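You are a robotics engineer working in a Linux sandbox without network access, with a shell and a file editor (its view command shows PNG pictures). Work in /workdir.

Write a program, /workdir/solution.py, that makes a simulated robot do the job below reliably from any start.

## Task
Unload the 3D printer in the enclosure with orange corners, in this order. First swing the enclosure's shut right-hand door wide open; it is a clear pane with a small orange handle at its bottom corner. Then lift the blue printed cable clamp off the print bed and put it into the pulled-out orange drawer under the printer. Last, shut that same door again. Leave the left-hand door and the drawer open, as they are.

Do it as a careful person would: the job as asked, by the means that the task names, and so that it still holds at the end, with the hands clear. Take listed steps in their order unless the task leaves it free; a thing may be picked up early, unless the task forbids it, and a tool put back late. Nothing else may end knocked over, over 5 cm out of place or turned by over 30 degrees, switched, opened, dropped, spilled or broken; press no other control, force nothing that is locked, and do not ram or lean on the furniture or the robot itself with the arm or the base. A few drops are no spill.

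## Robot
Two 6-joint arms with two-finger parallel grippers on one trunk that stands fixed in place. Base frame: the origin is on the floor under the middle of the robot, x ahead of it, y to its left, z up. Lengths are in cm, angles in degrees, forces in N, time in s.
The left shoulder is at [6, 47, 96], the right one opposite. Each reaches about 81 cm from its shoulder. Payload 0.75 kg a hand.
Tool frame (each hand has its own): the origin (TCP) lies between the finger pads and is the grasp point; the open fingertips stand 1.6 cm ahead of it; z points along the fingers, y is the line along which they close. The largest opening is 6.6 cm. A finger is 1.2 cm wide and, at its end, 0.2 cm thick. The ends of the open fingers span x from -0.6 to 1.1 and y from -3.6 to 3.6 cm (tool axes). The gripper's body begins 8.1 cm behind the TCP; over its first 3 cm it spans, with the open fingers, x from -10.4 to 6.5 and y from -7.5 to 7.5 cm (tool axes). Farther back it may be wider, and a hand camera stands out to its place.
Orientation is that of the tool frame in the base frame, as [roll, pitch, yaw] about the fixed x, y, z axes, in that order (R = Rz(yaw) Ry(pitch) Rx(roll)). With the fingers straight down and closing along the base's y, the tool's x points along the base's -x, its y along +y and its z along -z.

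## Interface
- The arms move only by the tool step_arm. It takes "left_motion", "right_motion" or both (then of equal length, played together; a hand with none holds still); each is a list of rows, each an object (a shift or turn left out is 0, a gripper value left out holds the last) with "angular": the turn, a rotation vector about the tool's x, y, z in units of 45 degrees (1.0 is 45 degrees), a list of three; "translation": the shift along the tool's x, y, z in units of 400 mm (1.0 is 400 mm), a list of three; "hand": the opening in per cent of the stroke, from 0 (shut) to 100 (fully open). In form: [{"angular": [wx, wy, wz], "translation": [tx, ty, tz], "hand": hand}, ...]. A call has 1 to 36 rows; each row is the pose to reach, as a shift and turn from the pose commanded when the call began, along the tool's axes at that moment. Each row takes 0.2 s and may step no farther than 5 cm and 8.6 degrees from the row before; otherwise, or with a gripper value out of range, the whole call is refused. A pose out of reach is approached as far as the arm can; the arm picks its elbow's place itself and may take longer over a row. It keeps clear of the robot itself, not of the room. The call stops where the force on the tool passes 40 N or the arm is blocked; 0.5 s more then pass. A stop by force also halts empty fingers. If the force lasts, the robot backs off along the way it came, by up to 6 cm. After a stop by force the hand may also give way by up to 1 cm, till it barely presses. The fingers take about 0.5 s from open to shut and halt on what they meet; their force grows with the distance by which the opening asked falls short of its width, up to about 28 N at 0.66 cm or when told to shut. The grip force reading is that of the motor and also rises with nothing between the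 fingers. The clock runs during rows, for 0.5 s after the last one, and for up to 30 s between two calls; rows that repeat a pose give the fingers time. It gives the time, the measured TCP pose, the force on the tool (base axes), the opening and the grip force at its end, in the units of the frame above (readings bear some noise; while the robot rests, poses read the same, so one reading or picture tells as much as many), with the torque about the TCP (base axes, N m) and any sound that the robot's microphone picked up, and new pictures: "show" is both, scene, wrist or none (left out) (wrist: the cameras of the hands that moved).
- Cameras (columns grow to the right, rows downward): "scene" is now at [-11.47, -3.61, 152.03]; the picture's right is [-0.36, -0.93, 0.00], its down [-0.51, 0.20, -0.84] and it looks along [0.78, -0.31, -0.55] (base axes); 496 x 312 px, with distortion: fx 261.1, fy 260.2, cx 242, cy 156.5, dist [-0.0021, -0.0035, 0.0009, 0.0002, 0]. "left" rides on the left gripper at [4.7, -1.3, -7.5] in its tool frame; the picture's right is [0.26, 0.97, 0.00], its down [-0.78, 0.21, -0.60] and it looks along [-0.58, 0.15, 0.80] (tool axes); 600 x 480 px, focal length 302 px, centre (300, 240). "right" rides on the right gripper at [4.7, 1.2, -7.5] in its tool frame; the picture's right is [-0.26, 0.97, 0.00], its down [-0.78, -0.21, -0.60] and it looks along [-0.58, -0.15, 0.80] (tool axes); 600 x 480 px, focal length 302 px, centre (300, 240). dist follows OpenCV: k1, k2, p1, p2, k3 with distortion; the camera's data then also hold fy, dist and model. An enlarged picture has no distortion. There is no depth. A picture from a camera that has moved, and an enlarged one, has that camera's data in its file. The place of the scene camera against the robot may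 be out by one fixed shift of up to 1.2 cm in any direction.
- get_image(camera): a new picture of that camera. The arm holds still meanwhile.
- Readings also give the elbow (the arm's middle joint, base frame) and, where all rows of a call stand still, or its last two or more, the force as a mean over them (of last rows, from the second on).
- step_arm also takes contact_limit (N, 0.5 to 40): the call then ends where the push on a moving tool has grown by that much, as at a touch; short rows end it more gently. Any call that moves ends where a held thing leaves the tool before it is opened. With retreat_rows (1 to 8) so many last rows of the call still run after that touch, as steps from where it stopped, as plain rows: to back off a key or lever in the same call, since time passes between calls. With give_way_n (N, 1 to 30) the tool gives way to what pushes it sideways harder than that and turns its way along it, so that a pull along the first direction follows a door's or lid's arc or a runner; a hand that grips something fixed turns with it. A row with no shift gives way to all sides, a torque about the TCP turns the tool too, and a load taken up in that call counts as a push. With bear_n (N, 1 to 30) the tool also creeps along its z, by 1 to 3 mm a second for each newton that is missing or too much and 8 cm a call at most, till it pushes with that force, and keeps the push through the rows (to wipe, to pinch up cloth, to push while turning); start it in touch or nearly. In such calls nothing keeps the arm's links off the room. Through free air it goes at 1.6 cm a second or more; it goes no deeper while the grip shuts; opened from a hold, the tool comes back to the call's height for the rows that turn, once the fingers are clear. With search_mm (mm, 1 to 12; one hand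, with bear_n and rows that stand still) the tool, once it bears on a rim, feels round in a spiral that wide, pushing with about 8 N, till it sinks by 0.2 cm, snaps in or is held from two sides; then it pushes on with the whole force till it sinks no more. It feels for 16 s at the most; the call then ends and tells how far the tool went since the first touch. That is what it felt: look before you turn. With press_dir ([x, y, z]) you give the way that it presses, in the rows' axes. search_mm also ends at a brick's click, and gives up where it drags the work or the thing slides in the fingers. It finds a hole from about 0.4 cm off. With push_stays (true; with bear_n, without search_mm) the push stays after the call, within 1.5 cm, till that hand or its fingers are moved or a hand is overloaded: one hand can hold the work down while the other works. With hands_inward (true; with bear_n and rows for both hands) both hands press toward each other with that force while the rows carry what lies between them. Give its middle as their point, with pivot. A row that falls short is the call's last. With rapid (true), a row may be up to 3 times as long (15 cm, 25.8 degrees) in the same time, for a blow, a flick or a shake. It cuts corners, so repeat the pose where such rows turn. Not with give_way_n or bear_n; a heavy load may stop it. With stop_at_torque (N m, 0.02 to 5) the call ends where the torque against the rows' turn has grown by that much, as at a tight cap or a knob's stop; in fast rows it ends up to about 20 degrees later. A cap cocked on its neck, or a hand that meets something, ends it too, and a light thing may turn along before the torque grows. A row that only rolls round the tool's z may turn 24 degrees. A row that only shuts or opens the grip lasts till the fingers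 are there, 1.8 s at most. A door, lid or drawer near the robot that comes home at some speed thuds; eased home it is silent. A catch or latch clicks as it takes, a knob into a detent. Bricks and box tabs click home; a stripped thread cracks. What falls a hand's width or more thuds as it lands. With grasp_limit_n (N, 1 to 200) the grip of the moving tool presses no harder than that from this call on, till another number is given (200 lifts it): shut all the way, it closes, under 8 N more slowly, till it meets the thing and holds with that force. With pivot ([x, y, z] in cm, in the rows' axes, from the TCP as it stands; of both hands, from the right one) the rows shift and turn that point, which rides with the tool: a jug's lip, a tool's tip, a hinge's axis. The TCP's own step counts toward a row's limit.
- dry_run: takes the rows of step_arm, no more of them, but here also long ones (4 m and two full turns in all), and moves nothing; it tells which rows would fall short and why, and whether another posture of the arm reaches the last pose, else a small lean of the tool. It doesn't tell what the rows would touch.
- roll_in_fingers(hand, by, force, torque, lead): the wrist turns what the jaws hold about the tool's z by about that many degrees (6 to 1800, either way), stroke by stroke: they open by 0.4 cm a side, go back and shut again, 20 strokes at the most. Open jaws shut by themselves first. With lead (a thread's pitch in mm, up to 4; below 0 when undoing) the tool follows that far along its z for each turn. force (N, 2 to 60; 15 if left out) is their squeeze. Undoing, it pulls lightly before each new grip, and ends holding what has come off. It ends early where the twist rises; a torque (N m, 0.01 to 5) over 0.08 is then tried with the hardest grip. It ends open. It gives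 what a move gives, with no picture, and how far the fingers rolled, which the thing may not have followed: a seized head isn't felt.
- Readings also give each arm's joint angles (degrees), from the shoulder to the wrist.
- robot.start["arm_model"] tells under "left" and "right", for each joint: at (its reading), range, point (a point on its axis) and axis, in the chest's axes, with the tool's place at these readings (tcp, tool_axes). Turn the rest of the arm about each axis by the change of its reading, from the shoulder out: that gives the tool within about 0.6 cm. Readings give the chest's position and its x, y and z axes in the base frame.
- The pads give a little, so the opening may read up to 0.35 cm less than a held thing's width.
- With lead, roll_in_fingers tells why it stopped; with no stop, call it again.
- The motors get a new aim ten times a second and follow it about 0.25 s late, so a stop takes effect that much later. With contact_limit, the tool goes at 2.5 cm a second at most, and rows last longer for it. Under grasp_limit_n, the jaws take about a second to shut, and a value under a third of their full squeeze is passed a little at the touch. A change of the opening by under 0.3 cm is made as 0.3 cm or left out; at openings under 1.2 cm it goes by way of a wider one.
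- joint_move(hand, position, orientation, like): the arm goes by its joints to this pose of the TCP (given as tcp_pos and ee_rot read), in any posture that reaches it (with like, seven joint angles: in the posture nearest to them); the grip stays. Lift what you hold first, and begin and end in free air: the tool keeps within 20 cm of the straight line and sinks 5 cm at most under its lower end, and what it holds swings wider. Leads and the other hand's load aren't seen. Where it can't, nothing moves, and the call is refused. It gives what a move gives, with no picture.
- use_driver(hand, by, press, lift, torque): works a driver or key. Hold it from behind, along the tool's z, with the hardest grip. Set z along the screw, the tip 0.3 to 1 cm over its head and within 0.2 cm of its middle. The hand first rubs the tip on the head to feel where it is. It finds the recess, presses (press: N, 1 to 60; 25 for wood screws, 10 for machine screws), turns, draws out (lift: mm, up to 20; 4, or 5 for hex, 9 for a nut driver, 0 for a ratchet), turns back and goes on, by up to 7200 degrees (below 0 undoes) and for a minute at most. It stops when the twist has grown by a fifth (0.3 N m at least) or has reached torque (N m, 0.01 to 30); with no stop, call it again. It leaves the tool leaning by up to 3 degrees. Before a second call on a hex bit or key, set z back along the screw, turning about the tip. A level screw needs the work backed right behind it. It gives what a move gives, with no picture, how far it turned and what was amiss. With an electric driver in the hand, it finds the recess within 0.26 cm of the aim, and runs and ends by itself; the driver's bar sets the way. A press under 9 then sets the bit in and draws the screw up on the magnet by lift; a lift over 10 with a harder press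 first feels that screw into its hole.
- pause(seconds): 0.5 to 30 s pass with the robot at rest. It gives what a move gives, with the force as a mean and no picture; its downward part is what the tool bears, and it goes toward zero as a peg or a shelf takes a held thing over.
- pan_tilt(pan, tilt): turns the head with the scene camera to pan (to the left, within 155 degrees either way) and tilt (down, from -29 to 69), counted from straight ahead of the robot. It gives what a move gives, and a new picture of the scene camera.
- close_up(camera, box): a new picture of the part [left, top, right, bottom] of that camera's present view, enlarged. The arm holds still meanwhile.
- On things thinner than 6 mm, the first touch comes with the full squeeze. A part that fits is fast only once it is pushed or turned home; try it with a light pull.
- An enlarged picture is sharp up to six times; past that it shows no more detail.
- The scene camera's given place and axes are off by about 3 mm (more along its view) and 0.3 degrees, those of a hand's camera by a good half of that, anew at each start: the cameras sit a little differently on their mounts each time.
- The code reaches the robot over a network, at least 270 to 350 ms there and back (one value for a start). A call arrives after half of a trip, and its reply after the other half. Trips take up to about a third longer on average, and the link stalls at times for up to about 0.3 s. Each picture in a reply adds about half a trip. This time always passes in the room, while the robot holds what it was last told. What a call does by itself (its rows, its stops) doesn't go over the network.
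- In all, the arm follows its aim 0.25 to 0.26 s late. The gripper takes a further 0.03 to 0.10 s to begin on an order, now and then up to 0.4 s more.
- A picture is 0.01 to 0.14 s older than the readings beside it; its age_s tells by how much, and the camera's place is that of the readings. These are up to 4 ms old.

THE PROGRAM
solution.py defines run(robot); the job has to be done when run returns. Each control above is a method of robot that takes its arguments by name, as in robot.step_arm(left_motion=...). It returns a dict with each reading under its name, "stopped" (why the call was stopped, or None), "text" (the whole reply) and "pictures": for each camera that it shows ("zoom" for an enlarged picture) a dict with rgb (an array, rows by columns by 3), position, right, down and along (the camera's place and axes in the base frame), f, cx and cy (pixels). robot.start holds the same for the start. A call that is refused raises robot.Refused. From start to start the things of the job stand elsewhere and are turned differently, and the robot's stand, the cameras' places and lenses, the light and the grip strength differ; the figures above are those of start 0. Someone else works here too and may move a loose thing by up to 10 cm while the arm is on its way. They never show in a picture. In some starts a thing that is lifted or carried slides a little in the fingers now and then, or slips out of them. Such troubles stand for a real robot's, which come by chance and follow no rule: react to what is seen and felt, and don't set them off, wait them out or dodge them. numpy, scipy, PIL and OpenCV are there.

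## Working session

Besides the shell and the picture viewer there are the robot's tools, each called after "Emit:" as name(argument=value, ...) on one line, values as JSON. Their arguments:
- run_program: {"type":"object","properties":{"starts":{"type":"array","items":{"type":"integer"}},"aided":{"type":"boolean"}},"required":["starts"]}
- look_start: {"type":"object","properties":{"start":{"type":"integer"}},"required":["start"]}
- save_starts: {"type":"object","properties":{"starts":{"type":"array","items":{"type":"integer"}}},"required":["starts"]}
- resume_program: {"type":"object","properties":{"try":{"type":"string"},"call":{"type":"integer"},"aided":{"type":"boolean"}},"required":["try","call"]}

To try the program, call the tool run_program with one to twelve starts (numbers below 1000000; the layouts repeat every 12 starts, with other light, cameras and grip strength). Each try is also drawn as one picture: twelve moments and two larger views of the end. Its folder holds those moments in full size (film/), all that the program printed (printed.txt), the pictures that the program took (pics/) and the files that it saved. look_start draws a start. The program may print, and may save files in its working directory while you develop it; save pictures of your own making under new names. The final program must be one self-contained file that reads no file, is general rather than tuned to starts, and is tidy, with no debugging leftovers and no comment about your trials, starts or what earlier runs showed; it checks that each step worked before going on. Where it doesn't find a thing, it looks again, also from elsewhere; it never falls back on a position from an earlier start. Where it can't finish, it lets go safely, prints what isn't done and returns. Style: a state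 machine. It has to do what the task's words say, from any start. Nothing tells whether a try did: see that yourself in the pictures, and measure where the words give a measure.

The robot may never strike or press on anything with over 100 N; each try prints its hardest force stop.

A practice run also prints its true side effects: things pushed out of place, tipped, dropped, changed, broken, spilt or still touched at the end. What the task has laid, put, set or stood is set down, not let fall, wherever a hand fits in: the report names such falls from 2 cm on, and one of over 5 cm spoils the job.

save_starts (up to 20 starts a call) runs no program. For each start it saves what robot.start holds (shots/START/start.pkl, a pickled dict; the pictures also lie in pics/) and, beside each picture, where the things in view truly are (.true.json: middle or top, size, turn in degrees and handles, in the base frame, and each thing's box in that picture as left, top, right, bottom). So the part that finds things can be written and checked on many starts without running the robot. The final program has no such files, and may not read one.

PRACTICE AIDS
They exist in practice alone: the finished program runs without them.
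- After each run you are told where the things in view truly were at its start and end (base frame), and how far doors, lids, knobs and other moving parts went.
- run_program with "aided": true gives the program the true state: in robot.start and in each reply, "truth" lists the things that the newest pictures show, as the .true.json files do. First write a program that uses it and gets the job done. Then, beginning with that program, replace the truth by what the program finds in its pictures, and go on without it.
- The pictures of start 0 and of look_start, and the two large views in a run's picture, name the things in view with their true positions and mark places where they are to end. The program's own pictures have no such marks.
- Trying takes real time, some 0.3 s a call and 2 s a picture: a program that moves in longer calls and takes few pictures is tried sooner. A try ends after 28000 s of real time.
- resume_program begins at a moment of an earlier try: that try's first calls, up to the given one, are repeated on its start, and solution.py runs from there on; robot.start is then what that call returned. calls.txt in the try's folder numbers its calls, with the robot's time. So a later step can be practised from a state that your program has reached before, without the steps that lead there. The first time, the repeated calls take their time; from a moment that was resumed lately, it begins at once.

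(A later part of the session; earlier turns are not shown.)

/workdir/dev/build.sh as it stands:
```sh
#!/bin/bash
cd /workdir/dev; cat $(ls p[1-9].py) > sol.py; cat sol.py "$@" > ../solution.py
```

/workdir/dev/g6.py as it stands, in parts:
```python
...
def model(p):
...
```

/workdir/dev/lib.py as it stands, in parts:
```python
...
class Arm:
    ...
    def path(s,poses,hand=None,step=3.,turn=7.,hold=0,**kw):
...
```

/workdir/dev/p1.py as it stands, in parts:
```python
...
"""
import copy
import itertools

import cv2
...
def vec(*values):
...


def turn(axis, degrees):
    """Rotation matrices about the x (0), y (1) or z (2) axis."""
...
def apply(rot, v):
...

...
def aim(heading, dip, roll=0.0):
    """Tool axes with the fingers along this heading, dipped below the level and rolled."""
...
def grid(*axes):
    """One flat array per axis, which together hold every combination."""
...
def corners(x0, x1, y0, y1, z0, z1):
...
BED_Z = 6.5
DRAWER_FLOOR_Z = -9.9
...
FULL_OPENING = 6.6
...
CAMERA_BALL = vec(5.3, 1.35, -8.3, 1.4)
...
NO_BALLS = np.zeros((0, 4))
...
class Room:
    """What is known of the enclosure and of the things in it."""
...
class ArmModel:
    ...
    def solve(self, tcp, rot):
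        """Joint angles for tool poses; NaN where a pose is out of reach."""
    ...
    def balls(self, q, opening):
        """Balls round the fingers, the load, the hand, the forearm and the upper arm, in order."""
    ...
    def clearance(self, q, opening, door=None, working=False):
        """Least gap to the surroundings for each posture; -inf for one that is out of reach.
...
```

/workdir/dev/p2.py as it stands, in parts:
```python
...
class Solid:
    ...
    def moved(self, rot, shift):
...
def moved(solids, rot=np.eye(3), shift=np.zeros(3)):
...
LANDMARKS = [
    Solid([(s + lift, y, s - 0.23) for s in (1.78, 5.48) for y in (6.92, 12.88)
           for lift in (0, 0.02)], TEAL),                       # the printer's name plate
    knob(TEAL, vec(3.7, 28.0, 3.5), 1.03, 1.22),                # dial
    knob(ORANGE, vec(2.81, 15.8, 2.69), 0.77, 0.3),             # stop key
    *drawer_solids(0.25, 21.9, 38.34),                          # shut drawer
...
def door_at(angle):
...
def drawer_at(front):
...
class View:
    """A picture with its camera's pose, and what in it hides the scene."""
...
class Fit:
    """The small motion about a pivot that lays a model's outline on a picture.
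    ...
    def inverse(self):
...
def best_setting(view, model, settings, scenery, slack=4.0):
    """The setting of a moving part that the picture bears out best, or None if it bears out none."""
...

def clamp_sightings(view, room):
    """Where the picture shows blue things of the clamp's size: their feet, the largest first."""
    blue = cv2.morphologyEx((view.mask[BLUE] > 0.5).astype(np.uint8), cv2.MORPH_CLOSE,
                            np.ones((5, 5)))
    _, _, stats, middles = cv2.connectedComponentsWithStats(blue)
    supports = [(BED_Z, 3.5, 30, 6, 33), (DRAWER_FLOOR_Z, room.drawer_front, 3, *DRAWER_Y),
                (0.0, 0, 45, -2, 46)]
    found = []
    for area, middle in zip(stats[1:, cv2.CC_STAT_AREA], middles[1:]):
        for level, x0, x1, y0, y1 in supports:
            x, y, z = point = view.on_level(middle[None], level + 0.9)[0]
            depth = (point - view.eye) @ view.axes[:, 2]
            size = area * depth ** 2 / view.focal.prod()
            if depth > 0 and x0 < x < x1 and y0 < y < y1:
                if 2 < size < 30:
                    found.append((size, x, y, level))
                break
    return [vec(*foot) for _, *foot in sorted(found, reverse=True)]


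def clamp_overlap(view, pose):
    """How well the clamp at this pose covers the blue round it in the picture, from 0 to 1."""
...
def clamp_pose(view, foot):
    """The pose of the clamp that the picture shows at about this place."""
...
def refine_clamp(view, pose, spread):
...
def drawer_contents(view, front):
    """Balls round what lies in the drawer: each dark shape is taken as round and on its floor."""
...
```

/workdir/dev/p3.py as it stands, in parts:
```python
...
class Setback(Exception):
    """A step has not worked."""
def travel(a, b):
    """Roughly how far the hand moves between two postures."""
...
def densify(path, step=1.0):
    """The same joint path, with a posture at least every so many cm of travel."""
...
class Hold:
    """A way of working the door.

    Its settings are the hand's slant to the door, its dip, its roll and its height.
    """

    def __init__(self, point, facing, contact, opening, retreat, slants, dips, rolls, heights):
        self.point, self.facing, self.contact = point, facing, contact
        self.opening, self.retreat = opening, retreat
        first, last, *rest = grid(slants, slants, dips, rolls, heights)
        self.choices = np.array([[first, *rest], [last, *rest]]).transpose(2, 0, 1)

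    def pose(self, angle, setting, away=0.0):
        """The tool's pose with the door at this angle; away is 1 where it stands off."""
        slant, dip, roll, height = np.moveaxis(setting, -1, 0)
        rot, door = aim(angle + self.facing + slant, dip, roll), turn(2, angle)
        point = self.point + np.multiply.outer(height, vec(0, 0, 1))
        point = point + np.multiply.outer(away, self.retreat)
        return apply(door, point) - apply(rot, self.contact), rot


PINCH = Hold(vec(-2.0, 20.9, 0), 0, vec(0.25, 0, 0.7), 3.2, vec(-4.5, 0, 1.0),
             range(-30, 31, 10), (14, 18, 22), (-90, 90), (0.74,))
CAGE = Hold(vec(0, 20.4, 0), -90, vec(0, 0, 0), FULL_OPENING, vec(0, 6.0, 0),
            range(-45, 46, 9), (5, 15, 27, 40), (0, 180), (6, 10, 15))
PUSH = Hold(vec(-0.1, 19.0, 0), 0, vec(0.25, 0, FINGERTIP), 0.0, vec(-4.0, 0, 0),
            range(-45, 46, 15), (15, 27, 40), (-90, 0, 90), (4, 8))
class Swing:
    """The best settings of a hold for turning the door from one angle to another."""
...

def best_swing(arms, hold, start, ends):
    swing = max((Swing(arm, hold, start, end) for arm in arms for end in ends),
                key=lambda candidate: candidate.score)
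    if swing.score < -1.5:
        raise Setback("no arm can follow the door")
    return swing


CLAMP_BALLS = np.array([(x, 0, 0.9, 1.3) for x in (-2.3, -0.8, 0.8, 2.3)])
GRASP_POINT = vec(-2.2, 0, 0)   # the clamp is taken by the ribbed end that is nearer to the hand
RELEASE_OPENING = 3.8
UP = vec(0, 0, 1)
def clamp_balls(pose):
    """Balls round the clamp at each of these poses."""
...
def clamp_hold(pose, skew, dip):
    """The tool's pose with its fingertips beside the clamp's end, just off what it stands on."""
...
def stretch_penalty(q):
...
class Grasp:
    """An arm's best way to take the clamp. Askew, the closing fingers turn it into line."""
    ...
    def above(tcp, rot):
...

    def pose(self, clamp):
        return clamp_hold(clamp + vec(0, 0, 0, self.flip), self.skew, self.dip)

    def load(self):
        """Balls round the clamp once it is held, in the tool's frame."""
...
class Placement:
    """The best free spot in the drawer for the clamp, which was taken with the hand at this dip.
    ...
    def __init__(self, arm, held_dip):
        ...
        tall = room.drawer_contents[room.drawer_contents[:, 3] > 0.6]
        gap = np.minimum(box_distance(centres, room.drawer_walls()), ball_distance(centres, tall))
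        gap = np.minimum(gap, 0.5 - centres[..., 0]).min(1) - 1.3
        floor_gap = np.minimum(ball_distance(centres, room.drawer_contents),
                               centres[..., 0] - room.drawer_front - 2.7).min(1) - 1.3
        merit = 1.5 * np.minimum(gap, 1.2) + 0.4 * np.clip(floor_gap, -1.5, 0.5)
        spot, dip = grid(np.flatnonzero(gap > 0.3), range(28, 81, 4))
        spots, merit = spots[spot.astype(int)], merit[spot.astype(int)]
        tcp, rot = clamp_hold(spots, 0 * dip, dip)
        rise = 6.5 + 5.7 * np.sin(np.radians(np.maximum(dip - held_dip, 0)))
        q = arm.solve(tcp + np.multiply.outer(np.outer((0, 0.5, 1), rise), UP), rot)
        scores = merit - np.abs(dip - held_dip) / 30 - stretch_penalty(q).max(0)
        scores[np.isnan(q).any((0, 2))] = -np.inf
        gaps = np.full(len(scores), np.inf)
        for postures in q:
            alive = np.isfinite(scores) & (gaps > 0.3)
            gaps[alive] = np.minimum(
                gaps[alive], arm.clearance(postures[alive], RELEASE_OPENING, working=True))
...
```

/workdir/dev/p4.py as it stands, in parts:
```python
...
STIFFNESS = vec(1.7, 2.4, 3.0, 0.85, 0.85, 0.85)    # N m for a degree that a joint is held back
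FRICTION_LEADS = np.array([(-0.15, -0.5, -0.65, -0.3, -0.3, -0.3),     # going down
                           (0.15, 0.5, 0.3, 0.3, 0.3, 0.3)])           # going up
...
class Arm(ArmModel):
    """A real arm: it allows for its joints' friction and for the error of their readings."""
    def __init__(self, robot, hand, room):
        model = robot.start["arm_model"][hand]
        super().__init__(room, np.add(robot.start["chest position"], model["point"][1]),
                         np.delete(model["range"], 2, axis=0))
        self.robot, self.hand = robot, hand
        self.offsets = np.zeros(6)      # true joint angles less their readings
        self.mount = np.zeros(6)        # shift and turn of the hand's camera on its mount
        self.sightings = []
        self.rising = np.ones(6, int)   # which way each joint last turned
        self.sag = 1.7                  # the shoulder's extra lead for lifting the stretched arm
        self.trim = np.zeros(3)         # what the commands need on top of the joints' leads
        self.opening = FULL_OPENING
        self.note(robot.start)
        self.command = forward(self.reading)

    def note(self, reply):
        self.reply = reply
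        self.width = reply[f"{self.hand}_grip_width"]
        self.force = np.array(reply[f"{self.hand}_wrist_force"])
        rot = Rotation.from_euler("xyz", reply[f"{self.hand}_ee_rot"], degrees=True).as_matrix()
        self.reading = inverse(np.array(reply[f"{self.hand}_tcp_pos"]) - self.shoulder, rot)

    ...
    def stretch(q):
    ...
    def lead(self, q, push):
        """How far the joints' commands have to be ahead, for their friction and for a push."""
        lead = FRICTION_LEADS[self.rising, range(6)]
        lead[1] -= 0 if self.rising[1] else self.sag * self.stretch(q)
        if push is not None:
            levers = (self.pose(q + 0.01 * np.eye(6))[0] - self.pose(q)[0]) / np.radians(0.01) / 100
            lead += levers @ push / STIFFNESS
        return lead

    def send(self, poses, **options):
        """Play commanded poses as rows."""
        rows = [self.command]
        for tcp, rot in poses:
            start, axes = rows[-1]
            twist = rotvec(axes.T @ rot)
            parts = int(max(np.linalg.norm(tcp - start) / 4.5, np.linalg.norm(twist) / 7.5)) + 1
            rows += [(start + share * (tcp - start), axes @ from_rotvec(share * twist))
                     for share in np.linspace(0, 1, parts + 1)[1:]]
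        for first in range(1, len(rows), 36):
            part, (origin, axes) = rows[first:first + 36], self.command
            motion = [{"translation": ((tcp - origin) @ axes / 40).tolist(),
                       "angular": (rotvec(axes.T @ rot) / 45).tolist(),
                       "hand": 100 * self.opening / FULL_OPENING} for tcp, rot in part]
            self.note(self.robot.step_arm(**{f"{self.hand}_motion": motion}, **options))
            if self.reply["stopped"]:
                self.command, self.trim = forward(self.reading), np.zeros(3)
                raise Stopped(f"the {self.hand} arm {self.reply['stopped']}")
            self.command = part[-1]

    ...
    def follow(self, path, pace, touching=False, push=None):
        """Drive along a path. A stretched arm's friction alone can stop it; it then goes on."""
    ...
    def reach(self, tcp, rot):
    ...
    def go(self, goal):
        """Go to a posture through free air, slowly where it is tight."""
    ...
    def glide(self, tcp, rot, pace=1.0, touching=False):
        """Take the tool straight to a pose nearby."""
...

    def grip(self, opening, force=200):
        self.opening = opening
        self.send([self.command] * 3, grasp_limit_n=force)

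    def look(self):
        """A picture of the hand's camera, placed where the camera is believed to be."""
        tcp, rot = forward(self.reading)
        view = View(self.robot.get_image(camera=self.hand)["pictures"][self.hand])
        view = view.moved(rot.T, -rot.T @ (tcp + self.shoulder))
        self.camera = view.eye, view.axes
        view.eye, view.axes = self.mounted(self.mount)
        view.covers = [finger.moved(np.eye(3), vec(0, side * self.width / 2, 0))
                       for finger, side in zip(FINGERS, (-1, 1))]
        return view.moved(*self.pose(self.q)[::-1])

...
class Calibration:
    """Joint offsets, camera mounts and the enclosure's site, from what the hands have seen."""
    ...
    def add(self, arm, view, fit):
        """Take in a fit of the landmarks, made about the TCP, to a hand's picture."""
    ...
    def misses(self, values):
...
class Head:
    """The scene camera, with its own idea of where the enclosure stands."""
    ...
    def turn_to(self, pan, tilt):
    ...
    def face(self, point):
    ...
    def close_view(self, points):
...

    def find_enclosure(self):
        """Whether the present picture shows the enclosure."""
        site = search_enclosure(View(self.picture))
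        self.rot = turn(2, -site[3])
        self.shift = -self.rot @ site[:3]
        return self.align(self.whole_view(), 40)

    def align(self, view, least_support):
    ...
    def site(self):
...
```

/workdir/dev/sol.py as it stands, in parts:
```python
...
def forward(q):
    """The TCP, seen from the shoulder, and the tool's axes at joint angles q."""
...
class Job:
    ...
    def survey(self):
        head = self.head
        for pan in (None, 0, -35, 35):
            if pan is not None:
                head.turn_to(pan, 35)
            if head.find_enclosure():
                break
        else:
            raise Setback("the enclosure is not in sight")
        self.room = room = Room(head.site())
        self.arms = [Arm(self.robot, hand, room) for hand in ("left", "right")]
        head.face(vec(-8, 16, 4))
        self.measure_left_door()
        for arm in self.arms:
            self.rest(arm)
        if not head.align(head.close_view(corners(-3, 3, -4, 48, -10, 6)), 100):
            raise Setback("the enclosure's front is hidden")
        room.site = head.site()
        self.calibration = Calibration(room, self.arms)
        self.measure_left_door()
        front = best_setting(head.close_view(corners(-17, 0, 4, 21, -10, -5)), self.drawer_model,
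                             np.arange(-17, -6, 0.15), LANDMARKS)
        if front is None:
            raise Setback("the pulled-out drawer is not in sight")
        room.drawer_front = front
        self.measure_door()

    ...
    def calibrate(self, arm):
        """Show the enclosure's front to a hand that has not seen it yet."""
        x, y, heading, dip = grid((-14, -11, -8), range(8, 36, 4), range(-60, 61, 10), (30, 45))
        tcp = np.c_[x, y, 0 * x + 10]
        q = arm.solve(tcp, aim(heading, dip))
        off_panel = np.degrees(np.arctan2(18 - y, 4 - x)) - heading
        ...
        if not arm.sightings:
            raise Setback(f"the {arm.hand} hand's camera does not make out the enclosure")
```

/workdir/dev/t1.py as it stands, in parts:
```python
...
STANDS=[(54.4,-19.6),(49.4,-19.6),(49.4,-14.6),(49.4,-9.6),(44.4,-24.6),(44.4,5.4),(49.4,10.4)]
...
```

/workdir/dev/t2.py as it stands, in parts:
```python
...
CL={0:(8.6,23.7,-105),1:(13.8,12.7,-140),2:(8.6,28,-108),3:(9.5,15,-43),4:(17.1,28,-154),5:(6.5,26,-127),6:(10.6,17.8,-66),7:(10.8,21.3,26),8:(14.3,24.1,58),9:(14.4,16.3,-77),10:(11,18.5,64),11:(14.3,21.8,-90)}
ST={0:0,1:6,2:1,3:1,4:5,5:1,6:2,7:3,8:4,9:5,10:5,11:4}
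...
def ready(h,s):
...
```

View /workdir/tmp/a.png

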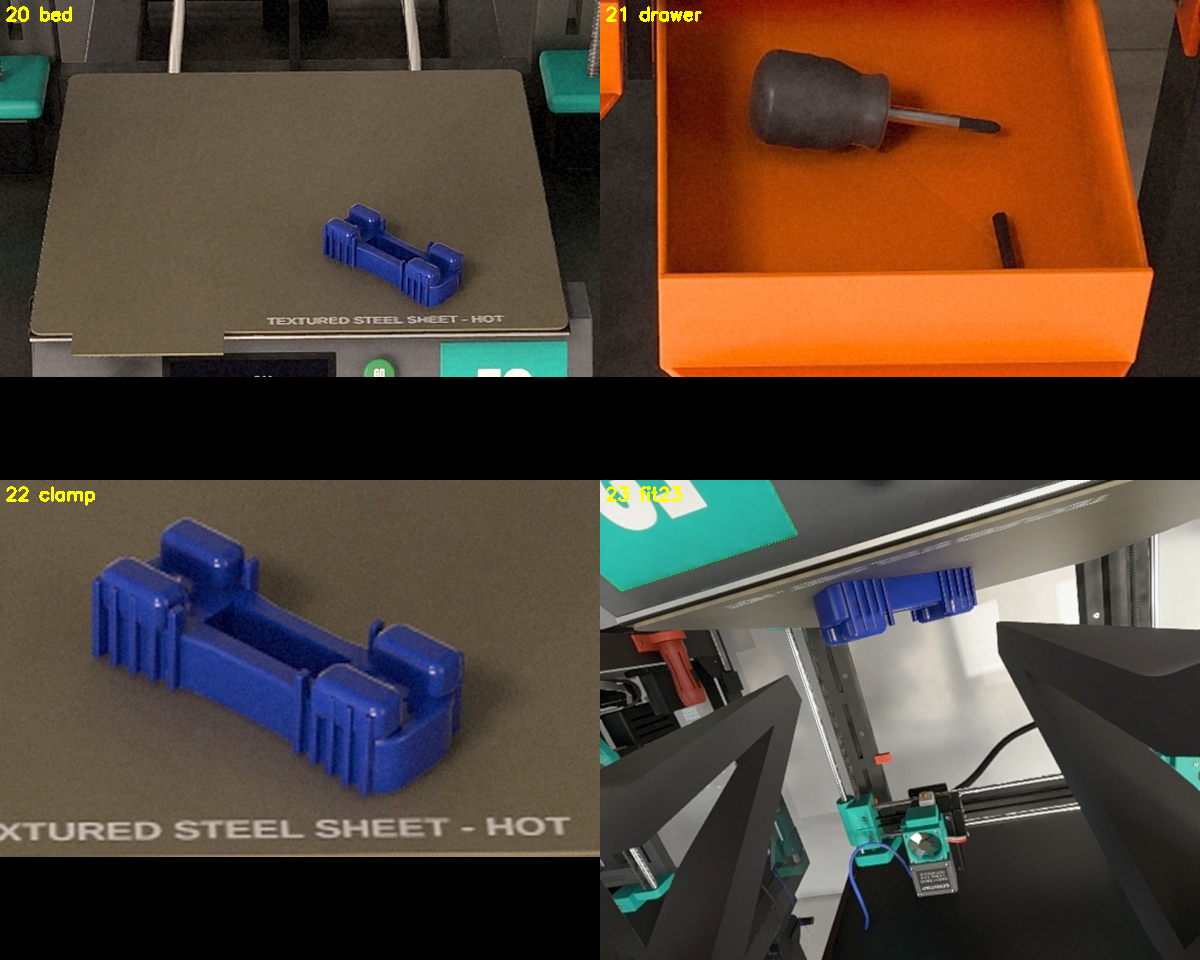

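```bash
cd /workdir/dev; cp p5.py old_p5.py; python3 - <<'EOF'
import re
def sub(f,a,b):
    s=open(f).read(); assert s.count(a)==1,(f,a,s.count(a)); open(f,'w').write(s.replace(a,b))
sub('p1.py','import copy\nimport itertools\n','import collections\nimport copy\nimport enum\nimport itertools\n')
# p2: door refinement
sub('p2.py','def clamp_sightings(view, room):','''def refine_door(view, angle, scenery):
    """The door's angle, from a picture and an estimate that is good to a few degrees."""
    fit = Fit(view, door_at(angle), np.zeros(3), (0.05, 0.05, 0.1, 0.02, 0.02, 3), scenery, False)
    return angle + fit.motion[5] if fit.support >= 15 and fit.share > 0.5 else angle


def clamp_sightings(view, room):''')
# p3
sub('p3.py','''        return apply(door, point) - apply(rot, self.contact), rot
''','''        return apply(door, point) - apply(rot, self.contact), rot

    def angle(self, tcp, rot):
        """The door's angle when the tool works it from this pose."""
        x, y, _ = tcp + rot @ self.contact
        return np.degrees(np.arctan2(-x, y) - np.arctan2(-self.point[0], self.point[1]))
''')
s=open('p3.py').read()
i=s.index('        tcp, rot = clamp_hold(spots, 0 * dip, dip)\n')
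s=s[:i]+'''        self.spot, self.dip, self.tilt = spots, dip, np.maximum(dip - held_dip, 0)
        way = [self.pose(0), self.pose(0, 3), self.pose(0, 6.5), self.pose(1), self.pose(1, 6.5)]
        q = np.array([arm.solve(*pose) for pose in way])
        scores = merit - np.abs(dip - held_dip) / 30 - stretch_penalty(q).max(0)
        scores[np.isnan(q).any((0, 2))] = -np.inf
        gaps = np.full(len(scores), np.inf)
        for postures in q:
            alive = np.isfinite(scores) & (gaps > 0.3)
            gaps[alive] = np.minimum(
                gaps[alive], arm.clearance(postures[alive], RELEASE_OPENING, working=True))
        scores = np.where(gaps > 0.3, scores + 1.5 * np.minimum(gaps, 1.5), -np.inf)
        if not np.isfinite(scores).any():
            raise Setback("the hand cannot get to a free spot in the drawer")
        best = scores.argmax()
        self.gap, self.score = gaps[best], scores[best]
        self.spot, self.dip, self.tilt = spots[best], dip[best], self.tilt[best]

    def pose(self, tilted, lift=0.0):
        """The tool's pose with the clamp at this share of its tilt, about its free end."""
        tcp, rot = clamp_hold(self.spot, 0 * self.dip, self.dip)
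        lever = GRASP_POINT + vec(-CLAMP_HALF_LENGTH, 0, 0.9)
        swing = turn(1, tilted * self.tilt) @ lever - lever
        return tcp + apply(turn(2, self.spot[..., 3]), swing) + lift * UP, rot


def viewpoints(arm, target, height):
    """Postures in front of the enclosure that show a point to the hand's camera, the best first."""
    x, y, heading, dip = grid((-14, -11, -8), range(8, 36, 4), range(-60, 61, 10), (30, 45, 60, 75))
    tcp, rot = np.c_[x, y, 0 * x + height], aim(heading, dip)
    q = arm.solve(tcp, rot)
    line = apply(rot.transpose(0, 2, 1), target - tcp) - CAMERA_BALL[:3] * vec(1, 0, 1)
    astray = np.degrees(np.arccos(line @ vec(-0.34, 0, 0.94) / np.linalg.norm(line, axis=1)))
    gaps = arm.clearance(q, FULL_OPENING)
    scores = np.minimum(gaps, 3.5) - astray / 20 - np.abs(heading) / 60 - np.abs(q[:, 3]) / 90
    return [q[k] for k in np.argsort(-np.nan_to_num(scores, nan=-np.inf))[:24:8] if gaps[k] > 1.5]


def folded_posture(arm):
    """A posture that is out of the way of the door, of the other arm and of the head's view."""
    waist, shoulder, roll = grid(range(-60, 61, 10), (-55, -45, -35), (-90, -45, 0, 45, 90))
    q = np.c_[waist, shoulder, 70 - shoulder, 0 * roll, 0 * roll + 100, roll]
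    gaps = np.min([arm.clearance(q, FULL_OPENING, door) for door in range(0, 131, 10)], axis=0)
    return q[(np.minimum(gaps, 3.5) - 0.01 * np.abs(waist) - 0.002 * np.abs(roll)
              - 0.005 * np.abs(shoulder + 45)).argmax()]
'''
s=s.replace("GRASP_POINT = vec(-2.2, 0, 0) ","CLAMP_HALF_LENGTH = 3.47\nGRASP_POINT = vec(-2.2, 0, 0) ")
open('p3.py','w').write(s)
# p4
sub('p4.py','''        """How far the joints' commands have to be ahead, for their friction and for a push."""
        lead = FRICTION_LEADS[self.rising, range(6)]
        lead[1] -= 0 if self.rising[1] else self.sag * self.stretch(q)
        if push is not None:
            levers = (self.pose(q + 0.01 * np.eye(6))[0] - self.pose(q)[0]) / np.radians(0.01) / 100
            lead += levers @ push / STIFFNESS
        return lead
''','''        """How far the joints' commands have to be ahead: for their friction, or for a push."""
        leads = FRICTION_LEADS.copy()
        leads[0, 1] -= self.sag * self.stretch(q)
        if push is None:
            return leads[self.rising, range(6)]
        levers = (self.pose(q + 0.01 * np.eye(6))[0] - self.pose(q)[0]) / np.radians(0.01) / 100
        return leads.mean(0) + levers @ push / STIFFNESS
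''')
sub('p4.py','''        self.opening = FULL_OPENING
        self.note(robot.start)
''','''        self.opening = FULL_OPENING
        self.clicks = 0                 # how many have been heard during its moves
        self.note(robot.start)
''')
sub('p4.py','''        self.width = reply[f"{self.hand}_grip_width"]
''','''        self.clicks += "click" in reply["text"]
        self.width = reply[f"{self.hand}_grip_width"]
''')
EOF
cat > p5.py <<'EOF'


# ---------------------------------------------------------------------------------- the station

DOOR_SWEEP = apply(turn(2, np.arange(0, 131, 10)), vec(0, 23, 1))
DRAWER_REGION = corners(-17, 3, 3, 22, -10, -5)
CLAMP_REGION = np.r_[corners(1, 30, 0, 44, 0, 8), DRAWER_REGION]


class Station:
    """The robot at the enclosure: it measures the room and has one arm at work at a time."""

    def __init__(self, robot):
        self.head = Head(robot)
        if not any(self.head.find_enclosure(pan) for pan in (None, 0, -35, 35)):
            raise Setback("the enclosure is not in sight")
        self.room = Room(self.head.site())
        self.arms = [Arm(robot, hand, self.room) for hand in ("left", "right")]
        self.arm = self.arms[0]     # the one at work
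        self.head.face(vec(-8, 16, 4))
        self.measure_left_door()
        self.homes = {}
        for arm, other in (self.arms, self.arms[::-1]):
            arm.other_arm = other.body()
            self.homes[arm] = folded_posture(arm)
            self.rest(arm)
            other.other_arm = arm.body()
        if not self.head.align(self.head.close_view(corners(-3, 3, -4, 48, -10, 6)), 100):
            raise Setback("the enclosure's front is hidden")
        self.room.site = self.head.site()
        self.calibration = Calibration(self.room, self.arms)
        self.measure_left_door()
        self.measure_drawer()
        self.measure_door()

    def rest(self, arm):
        """Fold an arm up; tells whether it had to move."""
        away = travel(arm.q, self.homes[arm]) > 6
        if away:
            arm.go(self.homes[arm])
        return away

    def employ(self, arm):
        """Set an arm to work. At first its hand is shown the printer, to calibrate it."""
        if arm is not self.arm:
            self.rest(self.arm)
        self.arm = arm
        for posture in [] if arm.sightings else viewpoints(arm, vec(3, 18, 2.5), 10):
            arm.go(posture)
            self.sight()
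            if arm.sightings:
                break
        if not arm.sightings:
            raise Setback(f"the {arm.hand} hand's camera does not make out the enclosure")
        return arm

    def scenery(self):
        return LANDMARKS + drawer_at(self.room.drawer_front)

    def sight(self):
        """Look with the working hand, and correct its calibration by the landmarks that it sees."""
        arm, door = self.arm, door_at(self.room.door)
        view, first = arm.look(), not arm.sightings
        solids, others = (self.scenery() + door, []) if self.room.door == 0 else (self.scenery(), door)
        spread = np.repeat((1.2, 4.0) if first else (0.5, 1.2), 3)
        fit = Fit(view, solids, arm.pose(arm.q)[0], spread, others, search=first)
        if fit.support < 40 or fit.share < 0.5:
            return view
        self.calibration.add(arm, view, fit)
        return view.moved(*arm.pose(arm.q)[::-1]) if False else view.moved(*fit.inverse())

    def views(self, region):
        """Ever more thorough looks at a region: by the head, with the arm out of the way, by hand."""
        yield self.head.close_view(region)
        self.rest(self.arm)
        yield self.head.close_view(region)
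        for arm in self.arms:
            for height in (18, 6):
                for posture in viewpoints(arm, region.mean(0), height)[:1]:
                    self.employ(arm).go(posture)
                    yield self.sight()

    def find_setting(self, name, region, model, settings, scenery):
        for view in self.views(region):
            setting = best_setting(view, model, settings, scenery)
            if setting is not None:
                return setting, view
        raise Setback(f"{name} is not to be seen")

    def measure_left_door(self):
        view = self.head.close_view(corners(-22, 0, 36, 58, 0, 2))
        angle = best_setting(view, left_door_at, np.arange(60, 131, 0.7), LANDMARKS)
        if angle is not None:
            self.room.left_door = angle

    def measure_drawer(self):
        self.room.drawer_front, view = self.find_setting(
            "the pulled-out drawer", DRAWER_REGION, drawer_at, np.arange(-17, -6, 0.15), LANDMARKS)
        self.room.drawer_contents = drawer_contents(view, self.room.drawer_front)

    def measure_door(self):
        angle, view = self.find_setting(
            "the door", DOOR_SWEEP, door_at, np.arange(-2, 133, 0.7), self.scenery())
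        angle = refine_door(view, angle, self.scenery())
        self.room.door = angle if angle > SHUT_WITHIN else 0.0

    def find_clamp(self):
        """The clamp's pose, wherever it lies."""
        for view in self.views(CLAMP_REGION):
            for foot in clamp_sightings(view, self.room):
                if not view.covers:
                    view = self.head.close_view(foot + corners(-5, 5, -5, 5, 0, 2))
                pose = clamp_pose(view, foot)
                if clamp_overlap(view, pose) > 0.4:
                    return pose
        raise Setback("the clamp is not to be seen")
EOF
cat > p6.py <<'EOF'


# -------------------------------------------------------------------------------------- the job

SHUT_WITHIN, HANDOVER, WIDE_OPEN = 1.2, 60.0, 128.0     # angles of the door
HANDLE_WIDTHS, CLAMP_WIDTHS = (0.35, 2.2), (1.2, 4.4)   # what the gripper reads when it holds them


class State(enum.Enum):
    SURVEY = enum.auto()
    CHOOSE_STEP = enum.auto()
    PULL_DOOR = enum.auto()
    WIDEN_DOOR = enum.auto()
    FIND_CLAMP = enum.auto()
    PICK_CLAMP = enum.auto()
    STOW_CLAMP = enum.auto()
    SWING_BACK = enum.auto()
    PRESS_HOME = enum.auto()
    RECOVER = enum.auto()
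    GIVE_UP = enum.auto()
    DONE = enum.auto()


class Job:
    """The state machine. Each state is a method that does its step and gives the next state."""

    MOST_VISITS = {State.SURVEY: 3, State.PULL_DOOR: 5, State.WIDEN_DOOR: 4, State.FIND_CLAMP: 10,
                   State.PICK_CLAMP: 7, State.STOW_CLAMP: 6, State.SWING_BACK: 4,
                   State.PRESS_HOME: 5, State.RECOVER: 14}

    def __init__(self, robot):
        self.robot, self.station, self.room = robot, None, None
        self.visits = collections.Counter()
        self.opened = self.stowed = self.holding = False
        self.clamp = self.grasp = self.placement = None

    def step(self, state):
        self.visits[state] += 1
        if self.visits[state] > self.MOST_VISITS.get(state, np.inf):
            return State.GIVE_UP
        try:
            return getattr(self, state.name.lower())()
        except (Setback, self.robot.Refused) as trouble:
            print(f"Setback in {state.name}: {trouble}")
            return State.RECOVER if self.station else State.SURVEY

    def survey(self):
        self.station = Station(self.robot)
        self.room = self.station.room
        return State.CHOOSE_STEP

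    def choose_step(self):
        door = self.room.door
        if self.stowed:
            if door > 0:
                return State.SWING_BACK if door > HANDOVER + 15 else State.PRESS_HOME
            self.station.rest(self.station.arm)
            print("Done: the clamp is in the drawer and the door is shut.")
            return State.DONE
        if door < (WIDE_OPEN - 8 if self.visits[State.WIDEN_DOOR] < 2 else 100):
            return State.PULL_DOOR if door < HANDOVER - 15 else State.WIDEN_DOOR
        self.opened = True
        return State.FIND_CLAMP

    # The door

    def approach_door(self, hold, end, opening):
        """Plan a swing, and bring the hand to where it stands off the door."""
        swing = best_swing(self.station.arms, hold, self.room.door, end)
        arm = self.station.employ(swing.arm)
        arm.grip(opening)
        arm.go(arm.reach(*swing.pose(self.room.door, 1.0)))
        return arm, swing

    def swing_door(self, swing, end, pace):
        arm, start = swing.arm, self.room.door
        arc = arm.reach(*swing.pose(np.linspace(start, end, int(abs(end - start) / 3) + 2)[1:]))
        try:
            arm.follow([arm.q, *arc], pace, touching=True)
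        finally:
            self.room.door = swing.hold.angle(*arm.pose(arm.q))

    def leave_door(self, swing):
        swing.arm.grip(swing.hold.opening)
        swing.arm.glide(*swing.pose(self.room.door, 1.0), pace=1.5)

    def pull_door(self):
        """Pinch the handle, draw the door out of its catch and swing it half open."""
        station, room = self.station, self.room
        arm, swing = self.approach_door(PINCH, HANDOVER, 4.0)
        for away, opening in ((0.4, 4.0), (0.0, 2.6)):
            view = station.sight()
            if room.door > 0:
                room.door = refine_door(view, room.door, station.scenery())
            arm.grip(opening)
            arm.glide(*swing.pose(room.door, away))
        arm.grip(0)
        if not arm.holds(HANDLE_WIDTHS):
            raise Setback("the fingers have missed the handle")
        if room.door < 3:
            self.undo_catch(arm)
        self.swing_door(swing, HANDOVER, 1.2)
        if not arm.holds(HANDLE_WIDTHS):
            raise Setback("the handle has slipped out of the fingers")
        self.leave_door(swing)
        station.measure_door()
        return State.CHOOSE_STEP

    def undo_catch(self, arm):
        """Pull harder and harder until the door gives."""
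        posture, start = arm.q, PINCH.angle(*arm.pose(arm.q))
        for force in range(6, 39, 4):
            arm.follow([posture, posture], 1.0, touching=True, push=vec(-force, 0, 0))
            gained = PINCH.angle(*arm.pose(arm.q)) - start
            if gained > 2.2:
                self.room.door += gained
                return
        raise Setback("the door's catch does not give")

    def lead_door(self, end):
        """Take the pane's free edge loosely between the fingers and walk it round."""
        arm, swing = self.approach_door(CAGE, end, FULL_OPENING)
        arm.glide(*swing.pose(self.room.door), pace=1.5)
        arm.grip(2.8)
        self.swing_door(swing, end, 2.0)
        self.leave_door(swing)

    def widen_door(self):
        self.lead_door(WIDE_OPEN)
        self.station.rest(self.station.arm)
        self.station.measure_door()
        return State.CHOOSE_STEP

    def swing_back(self):
        self.lead_door(HANDOVER - 5)
        self.station.measure_door()
        return State.CHOOSE_STEP

    def press_home(self):
        """Push the door to with the fingertips, then press harder and harder until it clicks."""
        arm, swing = self.approach_door(PUSH, 0.0, 0.0)
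        arm.glide(*swing.pose(self.room.door, 0.3), pace=1.5)
        if self.room.door > 10:
            self.swing_door(swing, 8.0, 2.0)
        clicks, home = arm.clicks, arm.reach(*swing.pose(0.0))
        self.swing_door(swing, 1.0, 0.5)
        for force in range(4, 39, 4):
            if arm.clicks > clicks:
                break
            arm.follow([arm.q, home], 0.5, touching=True, push=vec(force, 0, 0))
        self.room.door = 0.0
        self.leave_door(swing)
        self.station.rest(arm)
        self.station.measure_door()
        return State.CHOOSE_STEP

    # The clamp

    def find_clamp(self):
        self.room.clamp_balls = NO_BALLS
        self.station.rest(self.station.arm)
        self.clamp = self.station.find_clamp()
        self.stowed = self.clamp[2] < DRAWER_FLOOR_Z + 2
        if self.stowed:
            return State.CHOOSE_STEP
        self.room.clamp_balls = clamp_balls(self.clamp)
        self.station.measure_drawer()
        return State.PICK_CLAMP

    def pick_clamp(self):
        station, room = self.station, self.room
        self.grasp = grasp = max((Grasp(arm, self.clamp) for arm in station.arms),
                                 key=lambda candidate: candidate.score)
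        if not np.isfinite(grasp.score):
            raise Setback("neither hand can get at the clamp")
        self.placement = Placement(grasp.arm, grasp.dip)
        arm = station.employ(grasp.arm)
        arm.grip(grasp.opening)
        arm.go(arm.reach(*grasp.pose(self.clamp, 1.0)))
        for away in (0.45, 0.0):
            view = station.sight()
            self.clamp = refine_clamp(view, self.clamp, (0.3, 0.3, 0.2, 0.1, 0.1, 2))
            if clamp_overlap(view, self.clamp) < 0.5:
                raise Setback("the clamp is no longer where it was")
            arm.glide(*grasp.pose(self.clamp, away), touching=away == 0)
        arm.grip(0)
        if not arm.holds(CLAMP_WIDTHS):
            raise Setback("the fingers have missed the clamp")
        self.holding, arm.load, room.clamp_balls = True, grasp.load(), NO_BALLS
        arm.glide(*grasp.pose(self.clamp, 1.0))
        return State.STOW_CLAMP

    def check_grip(self):
        if not self.station.arm.holds(CLAMP_WIDTHS):
            raise Setback("the clamp has slipped out of the fingers")

    def stow_clamp(self):
        """Carry the clamp over the drawer, lower it on to the floor and let go."""
        arm, placement = self.station.arm, self.placement
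        self.check_grip()
        arm.go(arm.reach(*placement.pose(1, 6.5)))
        self.check_grip()
        self.station.sight()
        arm.glide(*placement.pose(1, 6.5))
        arm.glide(*placement.pose(1, 1.0))
        self.check_grip()
        arc = [arm.reach(*placement.pose(tilted)) for tilted in np.linspace(1, 0, 5)]
        arm.follow([arm.q, *arc], 0.6, touching=True)
        self.let_go(max(RELEASE_OPENING, arm.width + 1.2))
        arm.glide(*placement.pose(0, 6.5))
        return State.FIND_CLAMP

    def let_go(self, opening):
        self.station.arm.grip(opening)
        self.holding, self.station.arm.load = False, NO_BALLS

    # Trouble

    def back_off(self):
        """Open the fingers a little and draw them back out of whatever they are at."""
        arm = self.station.arm
        self.let_go(min(max(arm.opening, arm.width + 1.5), FULL_OPENING))
        if arm.clearance(arm.q[None], arm.opening)[0] < 1.5:
            tcp, rot = arm.pose(arm.q)
            arm.glide(tcp - 4 * rot[:, 2] + UP, rot, touching=True)

    def recover(self):
        if self.holding and self.station.arm.holds(CLAMP_WIDTHS):
            return State.STOW_CLAMP
        self.back_off()
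        self.station.measure_door()
        return State.CHOOSE_STEP

    def give_up(self):
        """Set down what is held, take the hand clear and say what is left undone."""
        if self.station:
            for action in (self.put_back, self.back_off, lambda: self.station.rest(self.station.arm)):
                with contextlib.suppress(Setback, self.robot.Refused):
                    action()
        steps = (("opening the door wide", self.opened), ("stowing the clamp", self.stowed),
                 ("shutting the door", False))
        print("Not done:", ", ".join(step for step, done in steps if not done))
        return State.DONE

    def put_back(self):
        if self.holding:
            arm = self.station.arm
            arm.go(arm.reach(*self.grasp.pose(self.clamp, 1.0)))
            arm.glide(*self.grasp.pose(self.clamp), touching=True)


def run(robot):
    job, state = Job(robot), State.SURVEY
    while state is not State.DONE:
        state = job.step(state)
EOF
python3 - <<'EOF'
def sub(f,a,b):
    s=open(f).read(); assert s.count(a)==1,(f,a,s.count(a)); open(f,'w').write(s.replace(a,b))
sub('p1.py','import copy\n','import contextlib\nimport copy\n')
sub('p5.py',"view.moved(*arm.pose(arm.q)[::-1]) if False else ","")
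sub('p3.py','''def best_swing(arms, hold, start, ends):
    swing = max((Swing(arm, hold, start, end) for arm in arms for end in ends),
                key=lambda candidate: candidate.score)''','''def best_swing(arms, hold, start, end):
    swing = max((Swing(arm, hold, start, end) for arm in arms), key=lambda choice: choice.score)''')
sub('p3.py','''    def pose(self, clamp):
        return clamp_hold(clamp + vec(0, 0, 0, self.flip), self.skew, self.dip)
''','''    def pose(self, clamp, away=0.0):
        """The tool's pose with the clamp at this pose; away is 1 where it stands off."""
        tcp, rot = clamp_hold(clamp + vec(0, 0, 0, self.flip), self.skew, self.dip)
        return tcp + away * (self.above(tcp, rot) - tcp), rot
''')
sub('p4.py','''    def grip(self, opening, force=200):
        self.opening = opening
        self.send([self.command] * 3, grasp_limit_n=force)
''','''    def grip(self, opening):
        if opening != self.opening:
            self.opening = opening
            self.send([self.command] * 3)

    def holds(self, widths):
        return self.opening == 0 and widths[0] < self.width < widths[1]

    def body(self):
        centres, radii = self.balls(self.q[None], FULL_OPENING)
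        return np.c_[centres[0], radii]
''')
sub('p4.py','''    def find_enclosure(self):
        """Whether the present picture shows the enclosure."""
''','''    def find_enclosure(self, pan):
        """Whether the enclosure shows with the head at this pan (None: as it stands)."""
        if pan is not None:
            self.turn_to(pan, 35)
''')
sub('p4.py','''            self.note(self.robot.step_arm(**{f"{self.hand}_motion": motion}, **options))''','''            self.note(self.robot.step_arm(**{f"{self.hand}_motion": motion}))''')
sub('p4.py','def send(self, poses, **options):','def send(self, poses):')
EOF
cat > dbg.py <<'EOF'


# ---- dev only: everything goes to log.txt / log.pkl
import pickle, time, builtins, traceback
np.set_printoptions(precision=2, suppress=True, linewidth=200)
LOG = {'moves': [], 'views': [], 'lines': []}
TRUTH = {}
NOW = {'t': 0, 'room': None}
def log(*a): LOG['lines'].append(f"{NOW['t']:5.0f} " + ' '.join(str(x) for x in a))
def print(*a): log('PRINT', *a); builtins.print(f"{NOW['t']:.0f}", *a)
def truth():
    r, o = NOW['room'], ''
    if 'blue cable clamp' in TRUTH and r is not None:
        c = TRUTH['blue cable clamp']; piv = np.array(TRUTH['orange enclosure right door']['pivot'])
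        o += f" TRUE clamp {np.array(c['centre']) - piv} yaw {c['yaw'] + 90:.0f} tilt {c['tilt']} door {TRUTH['orange enclosure right door']['now']}"
    return o
def keep(view, tag, solids=(), scenery=(), **more):
    LOG['views'].append(dict(tag=tag, jpg=cv2.imencode('.jpg', view.rgb[:, :, ::-1], [1, 95])[1], eye=view.eye, axes=view.axes, focal=view.focal, centre=view.centre, covers=[s.points for s in view.covers],
                             outline=outline(view, solids, scenery, 3)[1] if len(solids) else np.zeros((0, 2)), t=NOW['t'], **more))
    return len(LOG['views']) - 1
class Spy:
    def __init__(s, r): s.r, s.start, s.Refused = r, r.start, r.Refused; s.take(r.start)
    def take(s, reply):
        NOW['t'] = reply.get('t', NOW['t'])
        for t in reply.get('truth', []) or []: TRUTH[t['name']] = t
        snd = [l for l in reply.get('text', '').split('\n') if 'sound' in l.lower() or 'click' in l or 'thud' in l]
        if snd: log('SOUND', snd, {k: v for k, v in reply.items() if 'sound' in k or 'hear' in k})
        if reply.get('stopped'): log('STOP', reply['stopped'])
        return reply
    def __getattr__(s, name): return lambda **k: s.take(getattr(s.r, name)(**k))
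def wrap(owner, name, after):
    old = getattr(owner, name) if not isinstance(owner, dict) else owner[name]
    def new(*a, **k):
        t = time.process_time(); r = old(*a, **k); NOW['cpu'] = round(time.process_time() - t, 1); after(r, *a, **k); return r
    if isinstance(owner, dict): owner[name] = new
    else: setattr(owner, name, new)
_drive = Arm.drive
def drive(self, path, pace, touching=False, push=None):
    q0 = self.reading; NOW['room'] = self.room
    try: _drive(self, path, pace, touching, push)
    finally:
        LOG['moves'].append(dict(hand=self.hand, q0=q0, q=self.reading, cmd=inverse(*self.command), rising=self.rising.copy(), goal=path[-1] - self.offsets, touching=touching, F=self.force, t=self.reply['t'], stopped=self.reply['stopped'], path=path[::4], offsets=self.offsets))
        p, R = self.pose(self.q); g = self.pose(path[-1])[0]
        log(f"  {self.hand[0]} p={p} miss={p - g} e={self.q[2]:.0f} up={self.rising[1]} trim={self.trim} F={self.force.round(0)} w={self.width} {'T' if touching else ''}{'' if push is None else push[0]}")
Arm.drive = drive
wrap(Arm, 'grip', lambda r, s, o: log('  grip', round(o, 1), '->', s.width))
wrap(Fit, '__init__', lambda r, s, view, solids, pivot, spread, scenery=(), search=True: log('  fit', keep(view.moved(*s.inverse()), 'fit', solids, scenery), s.motion, s.support, round(s.share, 2)))
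wrap(globals(), 'best_setting', lambda r, view, model, settings, scenery, slack=4: log('  setting', keep(view, 'set', model(r) if r is not None else [], scenery), r if r is None else round(r, 2)))
wrap(globals(), 'clamp_sightings', lambda r, view, room: log('  sightings', keep(view, 'search'), r))
wrap(globals(), 'refine_clamp', lambda r, view, pose, spread: log('  clamp', pose, '->', r, 'overlap %.2f -> %.2f' % (clamp_overlap(view, pose), clamp_overlap(view, r)), truth()))
wrap(globals(), 'route', lambda r, arm, a, b, o: log('  route', len(r), 'len %.0f' % travel(np.array(r[1:]), np.array(r[:-1])).sum(), 'gap %.1f' % arm.clearance(densify(r), o).min(), 'cpu', NOW['cpu']))
wrap(globals(), 'best_swing', lambda r, *a: log('  swing', r.arm.hand, r.settings.tolist(), round(r.score, 2), 'cpu', NOW['cpu']))
wrap(Calibration, 'add', lambda r, s, arm, view, fit: log('  calib site', s.room.site, 'off', arm.offsets, 'mount', arm.mount, 'chi', round(float((s.misses(s.values) ** 2).sum()), 1)))
wrap(Station, 'measure_door', lambda r, s: log('  door', round(s.room.door, 1), truth()))
wrap(Grasp, '__init__', lambda r, s, arm, clamp: log('  grasp', arm.hand, 'score %.1f gap %.1f skew %d dip %d' % (s.score, s.gap, s.skew, s.dip)))
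wrap(Placement, '__init__', lambda r, s, *a: log('  place', s.spot, 'score %.1f gap %.1f dip %d tilt %d' % (s.score, s.gap, s.dip, s.tilt), 'cpu', NOW['cpu']))
_step = Job.step
def step(self, state):
    if state is not State.CHOOSE_STEP: log('==', state.name, truth())
    return _step(self, state)
Job.step = step
_run = run
def run(robot):
    try: _run(Spy(robot))
    except BaseException:
        log(traceback.format_exc()); raise
    finally:
        pickle.dump(LOG, open('log.pkl', 'wb')); open('log.txt', 'w').write('\n'.join(LOG['lines']) + '\n')
EOF
./build.sh dbg.py; python3 -c "import sol" && python3 - <<'EOF'
import sys; sys.path.insert(0,'/workdir/dev')
from t2 import *
for n,(x,y,yaw) in CL.items():
    s=STANDS[ST[n]]; o=''
    for h in 'LR':
        m=ready(h,s); c=vec(x,y,BED_Z,yaw+90); m.room.clamp_balls=clamp_balls(c); g=Grasp(m,c)
        o+=f' | {h} home {folded_posture(m)[[0,1,5]]} vp {len(viewpoints(m,vec(3,18,2.5),10))}'
        if np.isfinite(g.score):
            o+=f' {g.score:.1f} gap {g.gap:.1f} skew {g.skew:.0f} dip {g.dip:.0f}'; t=time.time()
            try: p=Placement(m,g.dip); o+=f' -> {p.spot[[0,1,3]]} dip {p.dip:.0f} gap {p.gap:.1f} sc {p.score:.1f} ({time.time()-t:.0f}s)'
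            except Setback as e: o+=' no place'
    print(n,o)
EOF
```

```text
0  | L home [  0. -45.   0.] vp 3 1.4 gap 1.8 skew 0 dip 40 -> [ -6.2  12.8 -72. ] dip 56 gap 1.1 sc 3.2 (1s) | R home [  0. -45.   0.] vp 3 -0.2 gap 2.2 skew 36 dip 20 -> [ -4.8   8.2 -16. ] dip 56 gap 1.5 sc 3.0 (1s)
1  | L home [  0. -45.   0.] vp 3 1.8 gap 2.1 skew 0 dip 56 -> [-5.5  9.8  0. ] dip 56 gap 1.6 sc 4.2 (2s) | R home [  0. -45.   0.] vp 1
2  | L home [  0. -45.   0.] vp 3 0.4 gap 1.8 skew 20 dip 24 -> [ -5.5  12.8 -64. ] dip 60 gap 1.4 sc 2.9 (1s) | R home [  0. -55.   0.] vp 3 -0.4 gap 2.2 skew 44 dip 20 -> [ -4.8   8.2 -16. ] dip 56 gap 1.5 sc 3.0 (1s)
3  | L home [  0. -45.   0.] vp 3 | R home [  0. -55.   0.] vp 3 1.0 gap 1.9 skew -24 dip 52 -> [ -4.8   8.2 -16. ] dip 56 gap 1.5 sc 4.1 (2s)
4  | L home [  0. -55.   0.] vp 3 1.4 gap 1.7 skew 0 dip 68 -> [ -5.5   8.2 -24. ] dip 68 gap 1.8 sc 4.2 (2s) | R home [  0. -45.   0.] vp 3
5  | L home [  0. -45.   0.] vp 3 0.3 gap 1.9 skew 28 dip 28 -> [ -5.5  12.8 -64. ] dip 60 gap 1.4 sc 3.0 (1s) | R home [  0. -55.   0.] vp 3 -0.8 gap 2.2 skew 48 dip 20 -> [ -4.8   8.2 -16. ] dip 56 gap 1.5 sc 3.0 (1s)
6  | L home [  0. -45.   0.] vp 3 0.5 gap 2.2 skew -24 dip 32 -> [ -4.8   8.2 -24. ] dip 56 gap 1.5 sc 3.4 (1s) | R home [  0. -55.   0.] vp 3 1.2 gap 2.1 skew 0 dip 36 -> [ -4.8   8.2 -16. ] dip 56 gap 1.5 sc 3.6 (1s)
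7  | L home [  0. -55.   0.] vp 3 0.4 gap 1.8 skew 48 dip 56 -> [ -4.8   8.2 -24. ] dip 56 gap 1.5 sc 4.2 (1s) | R home [  0. -45.   0.] vp 3
8  | L home [  0. -45.   0.] vp 3 | R home [  0. -45.   0.] vp 3 -0.0 gap 2.0 skew 48 dip 40 -> [ -4.8   8.2 -16. ] dip 56 gap 1.5 sc 3.7 (2s)
9  | L home [  0. -55.   0.] vp 3 1.8 gap 2.1 skew 0 dip 56 -> [-5.5  9.8  0. ] dip 56 gap 1.6 sc 4.2 (2s) | R home [  0. -45.   0.] vp 3
10  | L home [  0. -55.   0.] vp 3 1.8 gap 2.1 skew 0 dip 56 -> [-5.5  9.8  0. ] dip 56 gap 1.6 sc 4.2 (2s) | R home [  0. -45.   0.] vp 3
11  | L home [  0. -45.   0.] vp 3 | R home [  0. -45.   0.] vp 3 1.3 gap 2.1 skew 4 dip 40 -> [ -4.8   8.2 -16. ] dip 56 gap 1.5 sc 3.7 (2s)
```

```bash
cd /workdir/dev; python3 - <<'EOF'
def sub(f,a,b):
    s=open(f).read(); assert s.count(a)==1,(f,a,s.count(a)); open(f,'w').write(s.replace(a,b))
sub('p4.py','''        """A picture of the hand's camera, placed where the camera is believed to be."""
        tcp, rot = forward(self.reading)
        view = View(self.robot.get_image(camera=self.hand)["pictures"][self.hand])
        view = view.moved(rot.T, -rot.T @ (tcp + self.shoulder))
''','''        self.picture = self.robot.get_image(camera=self.hand)["pictures"][self.hand]
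        return self.view()

    def view(self):
        """The picture that the hand has just taken, placed where its camera is believed to be."""
        tcp, rot = forward(self.reading)
        view = View(self.picture).moved(rot.T, -rot.T @ (tcp + self.shoulder))
''')
sub('p5.py','''        if fit.support < 40 or fit.share < 0.5:
            return view
        self.calibration.add(arm, view, fit)
        return view.moved(*fit.inverse())
''','''        if fit.support >= 40 and fit.share >= 0.5:
            self.calibration.add(arm, view, fit)
        return arm.view()
''')
EOF
./build.sh dbg.py
```

```text
(no output)
```

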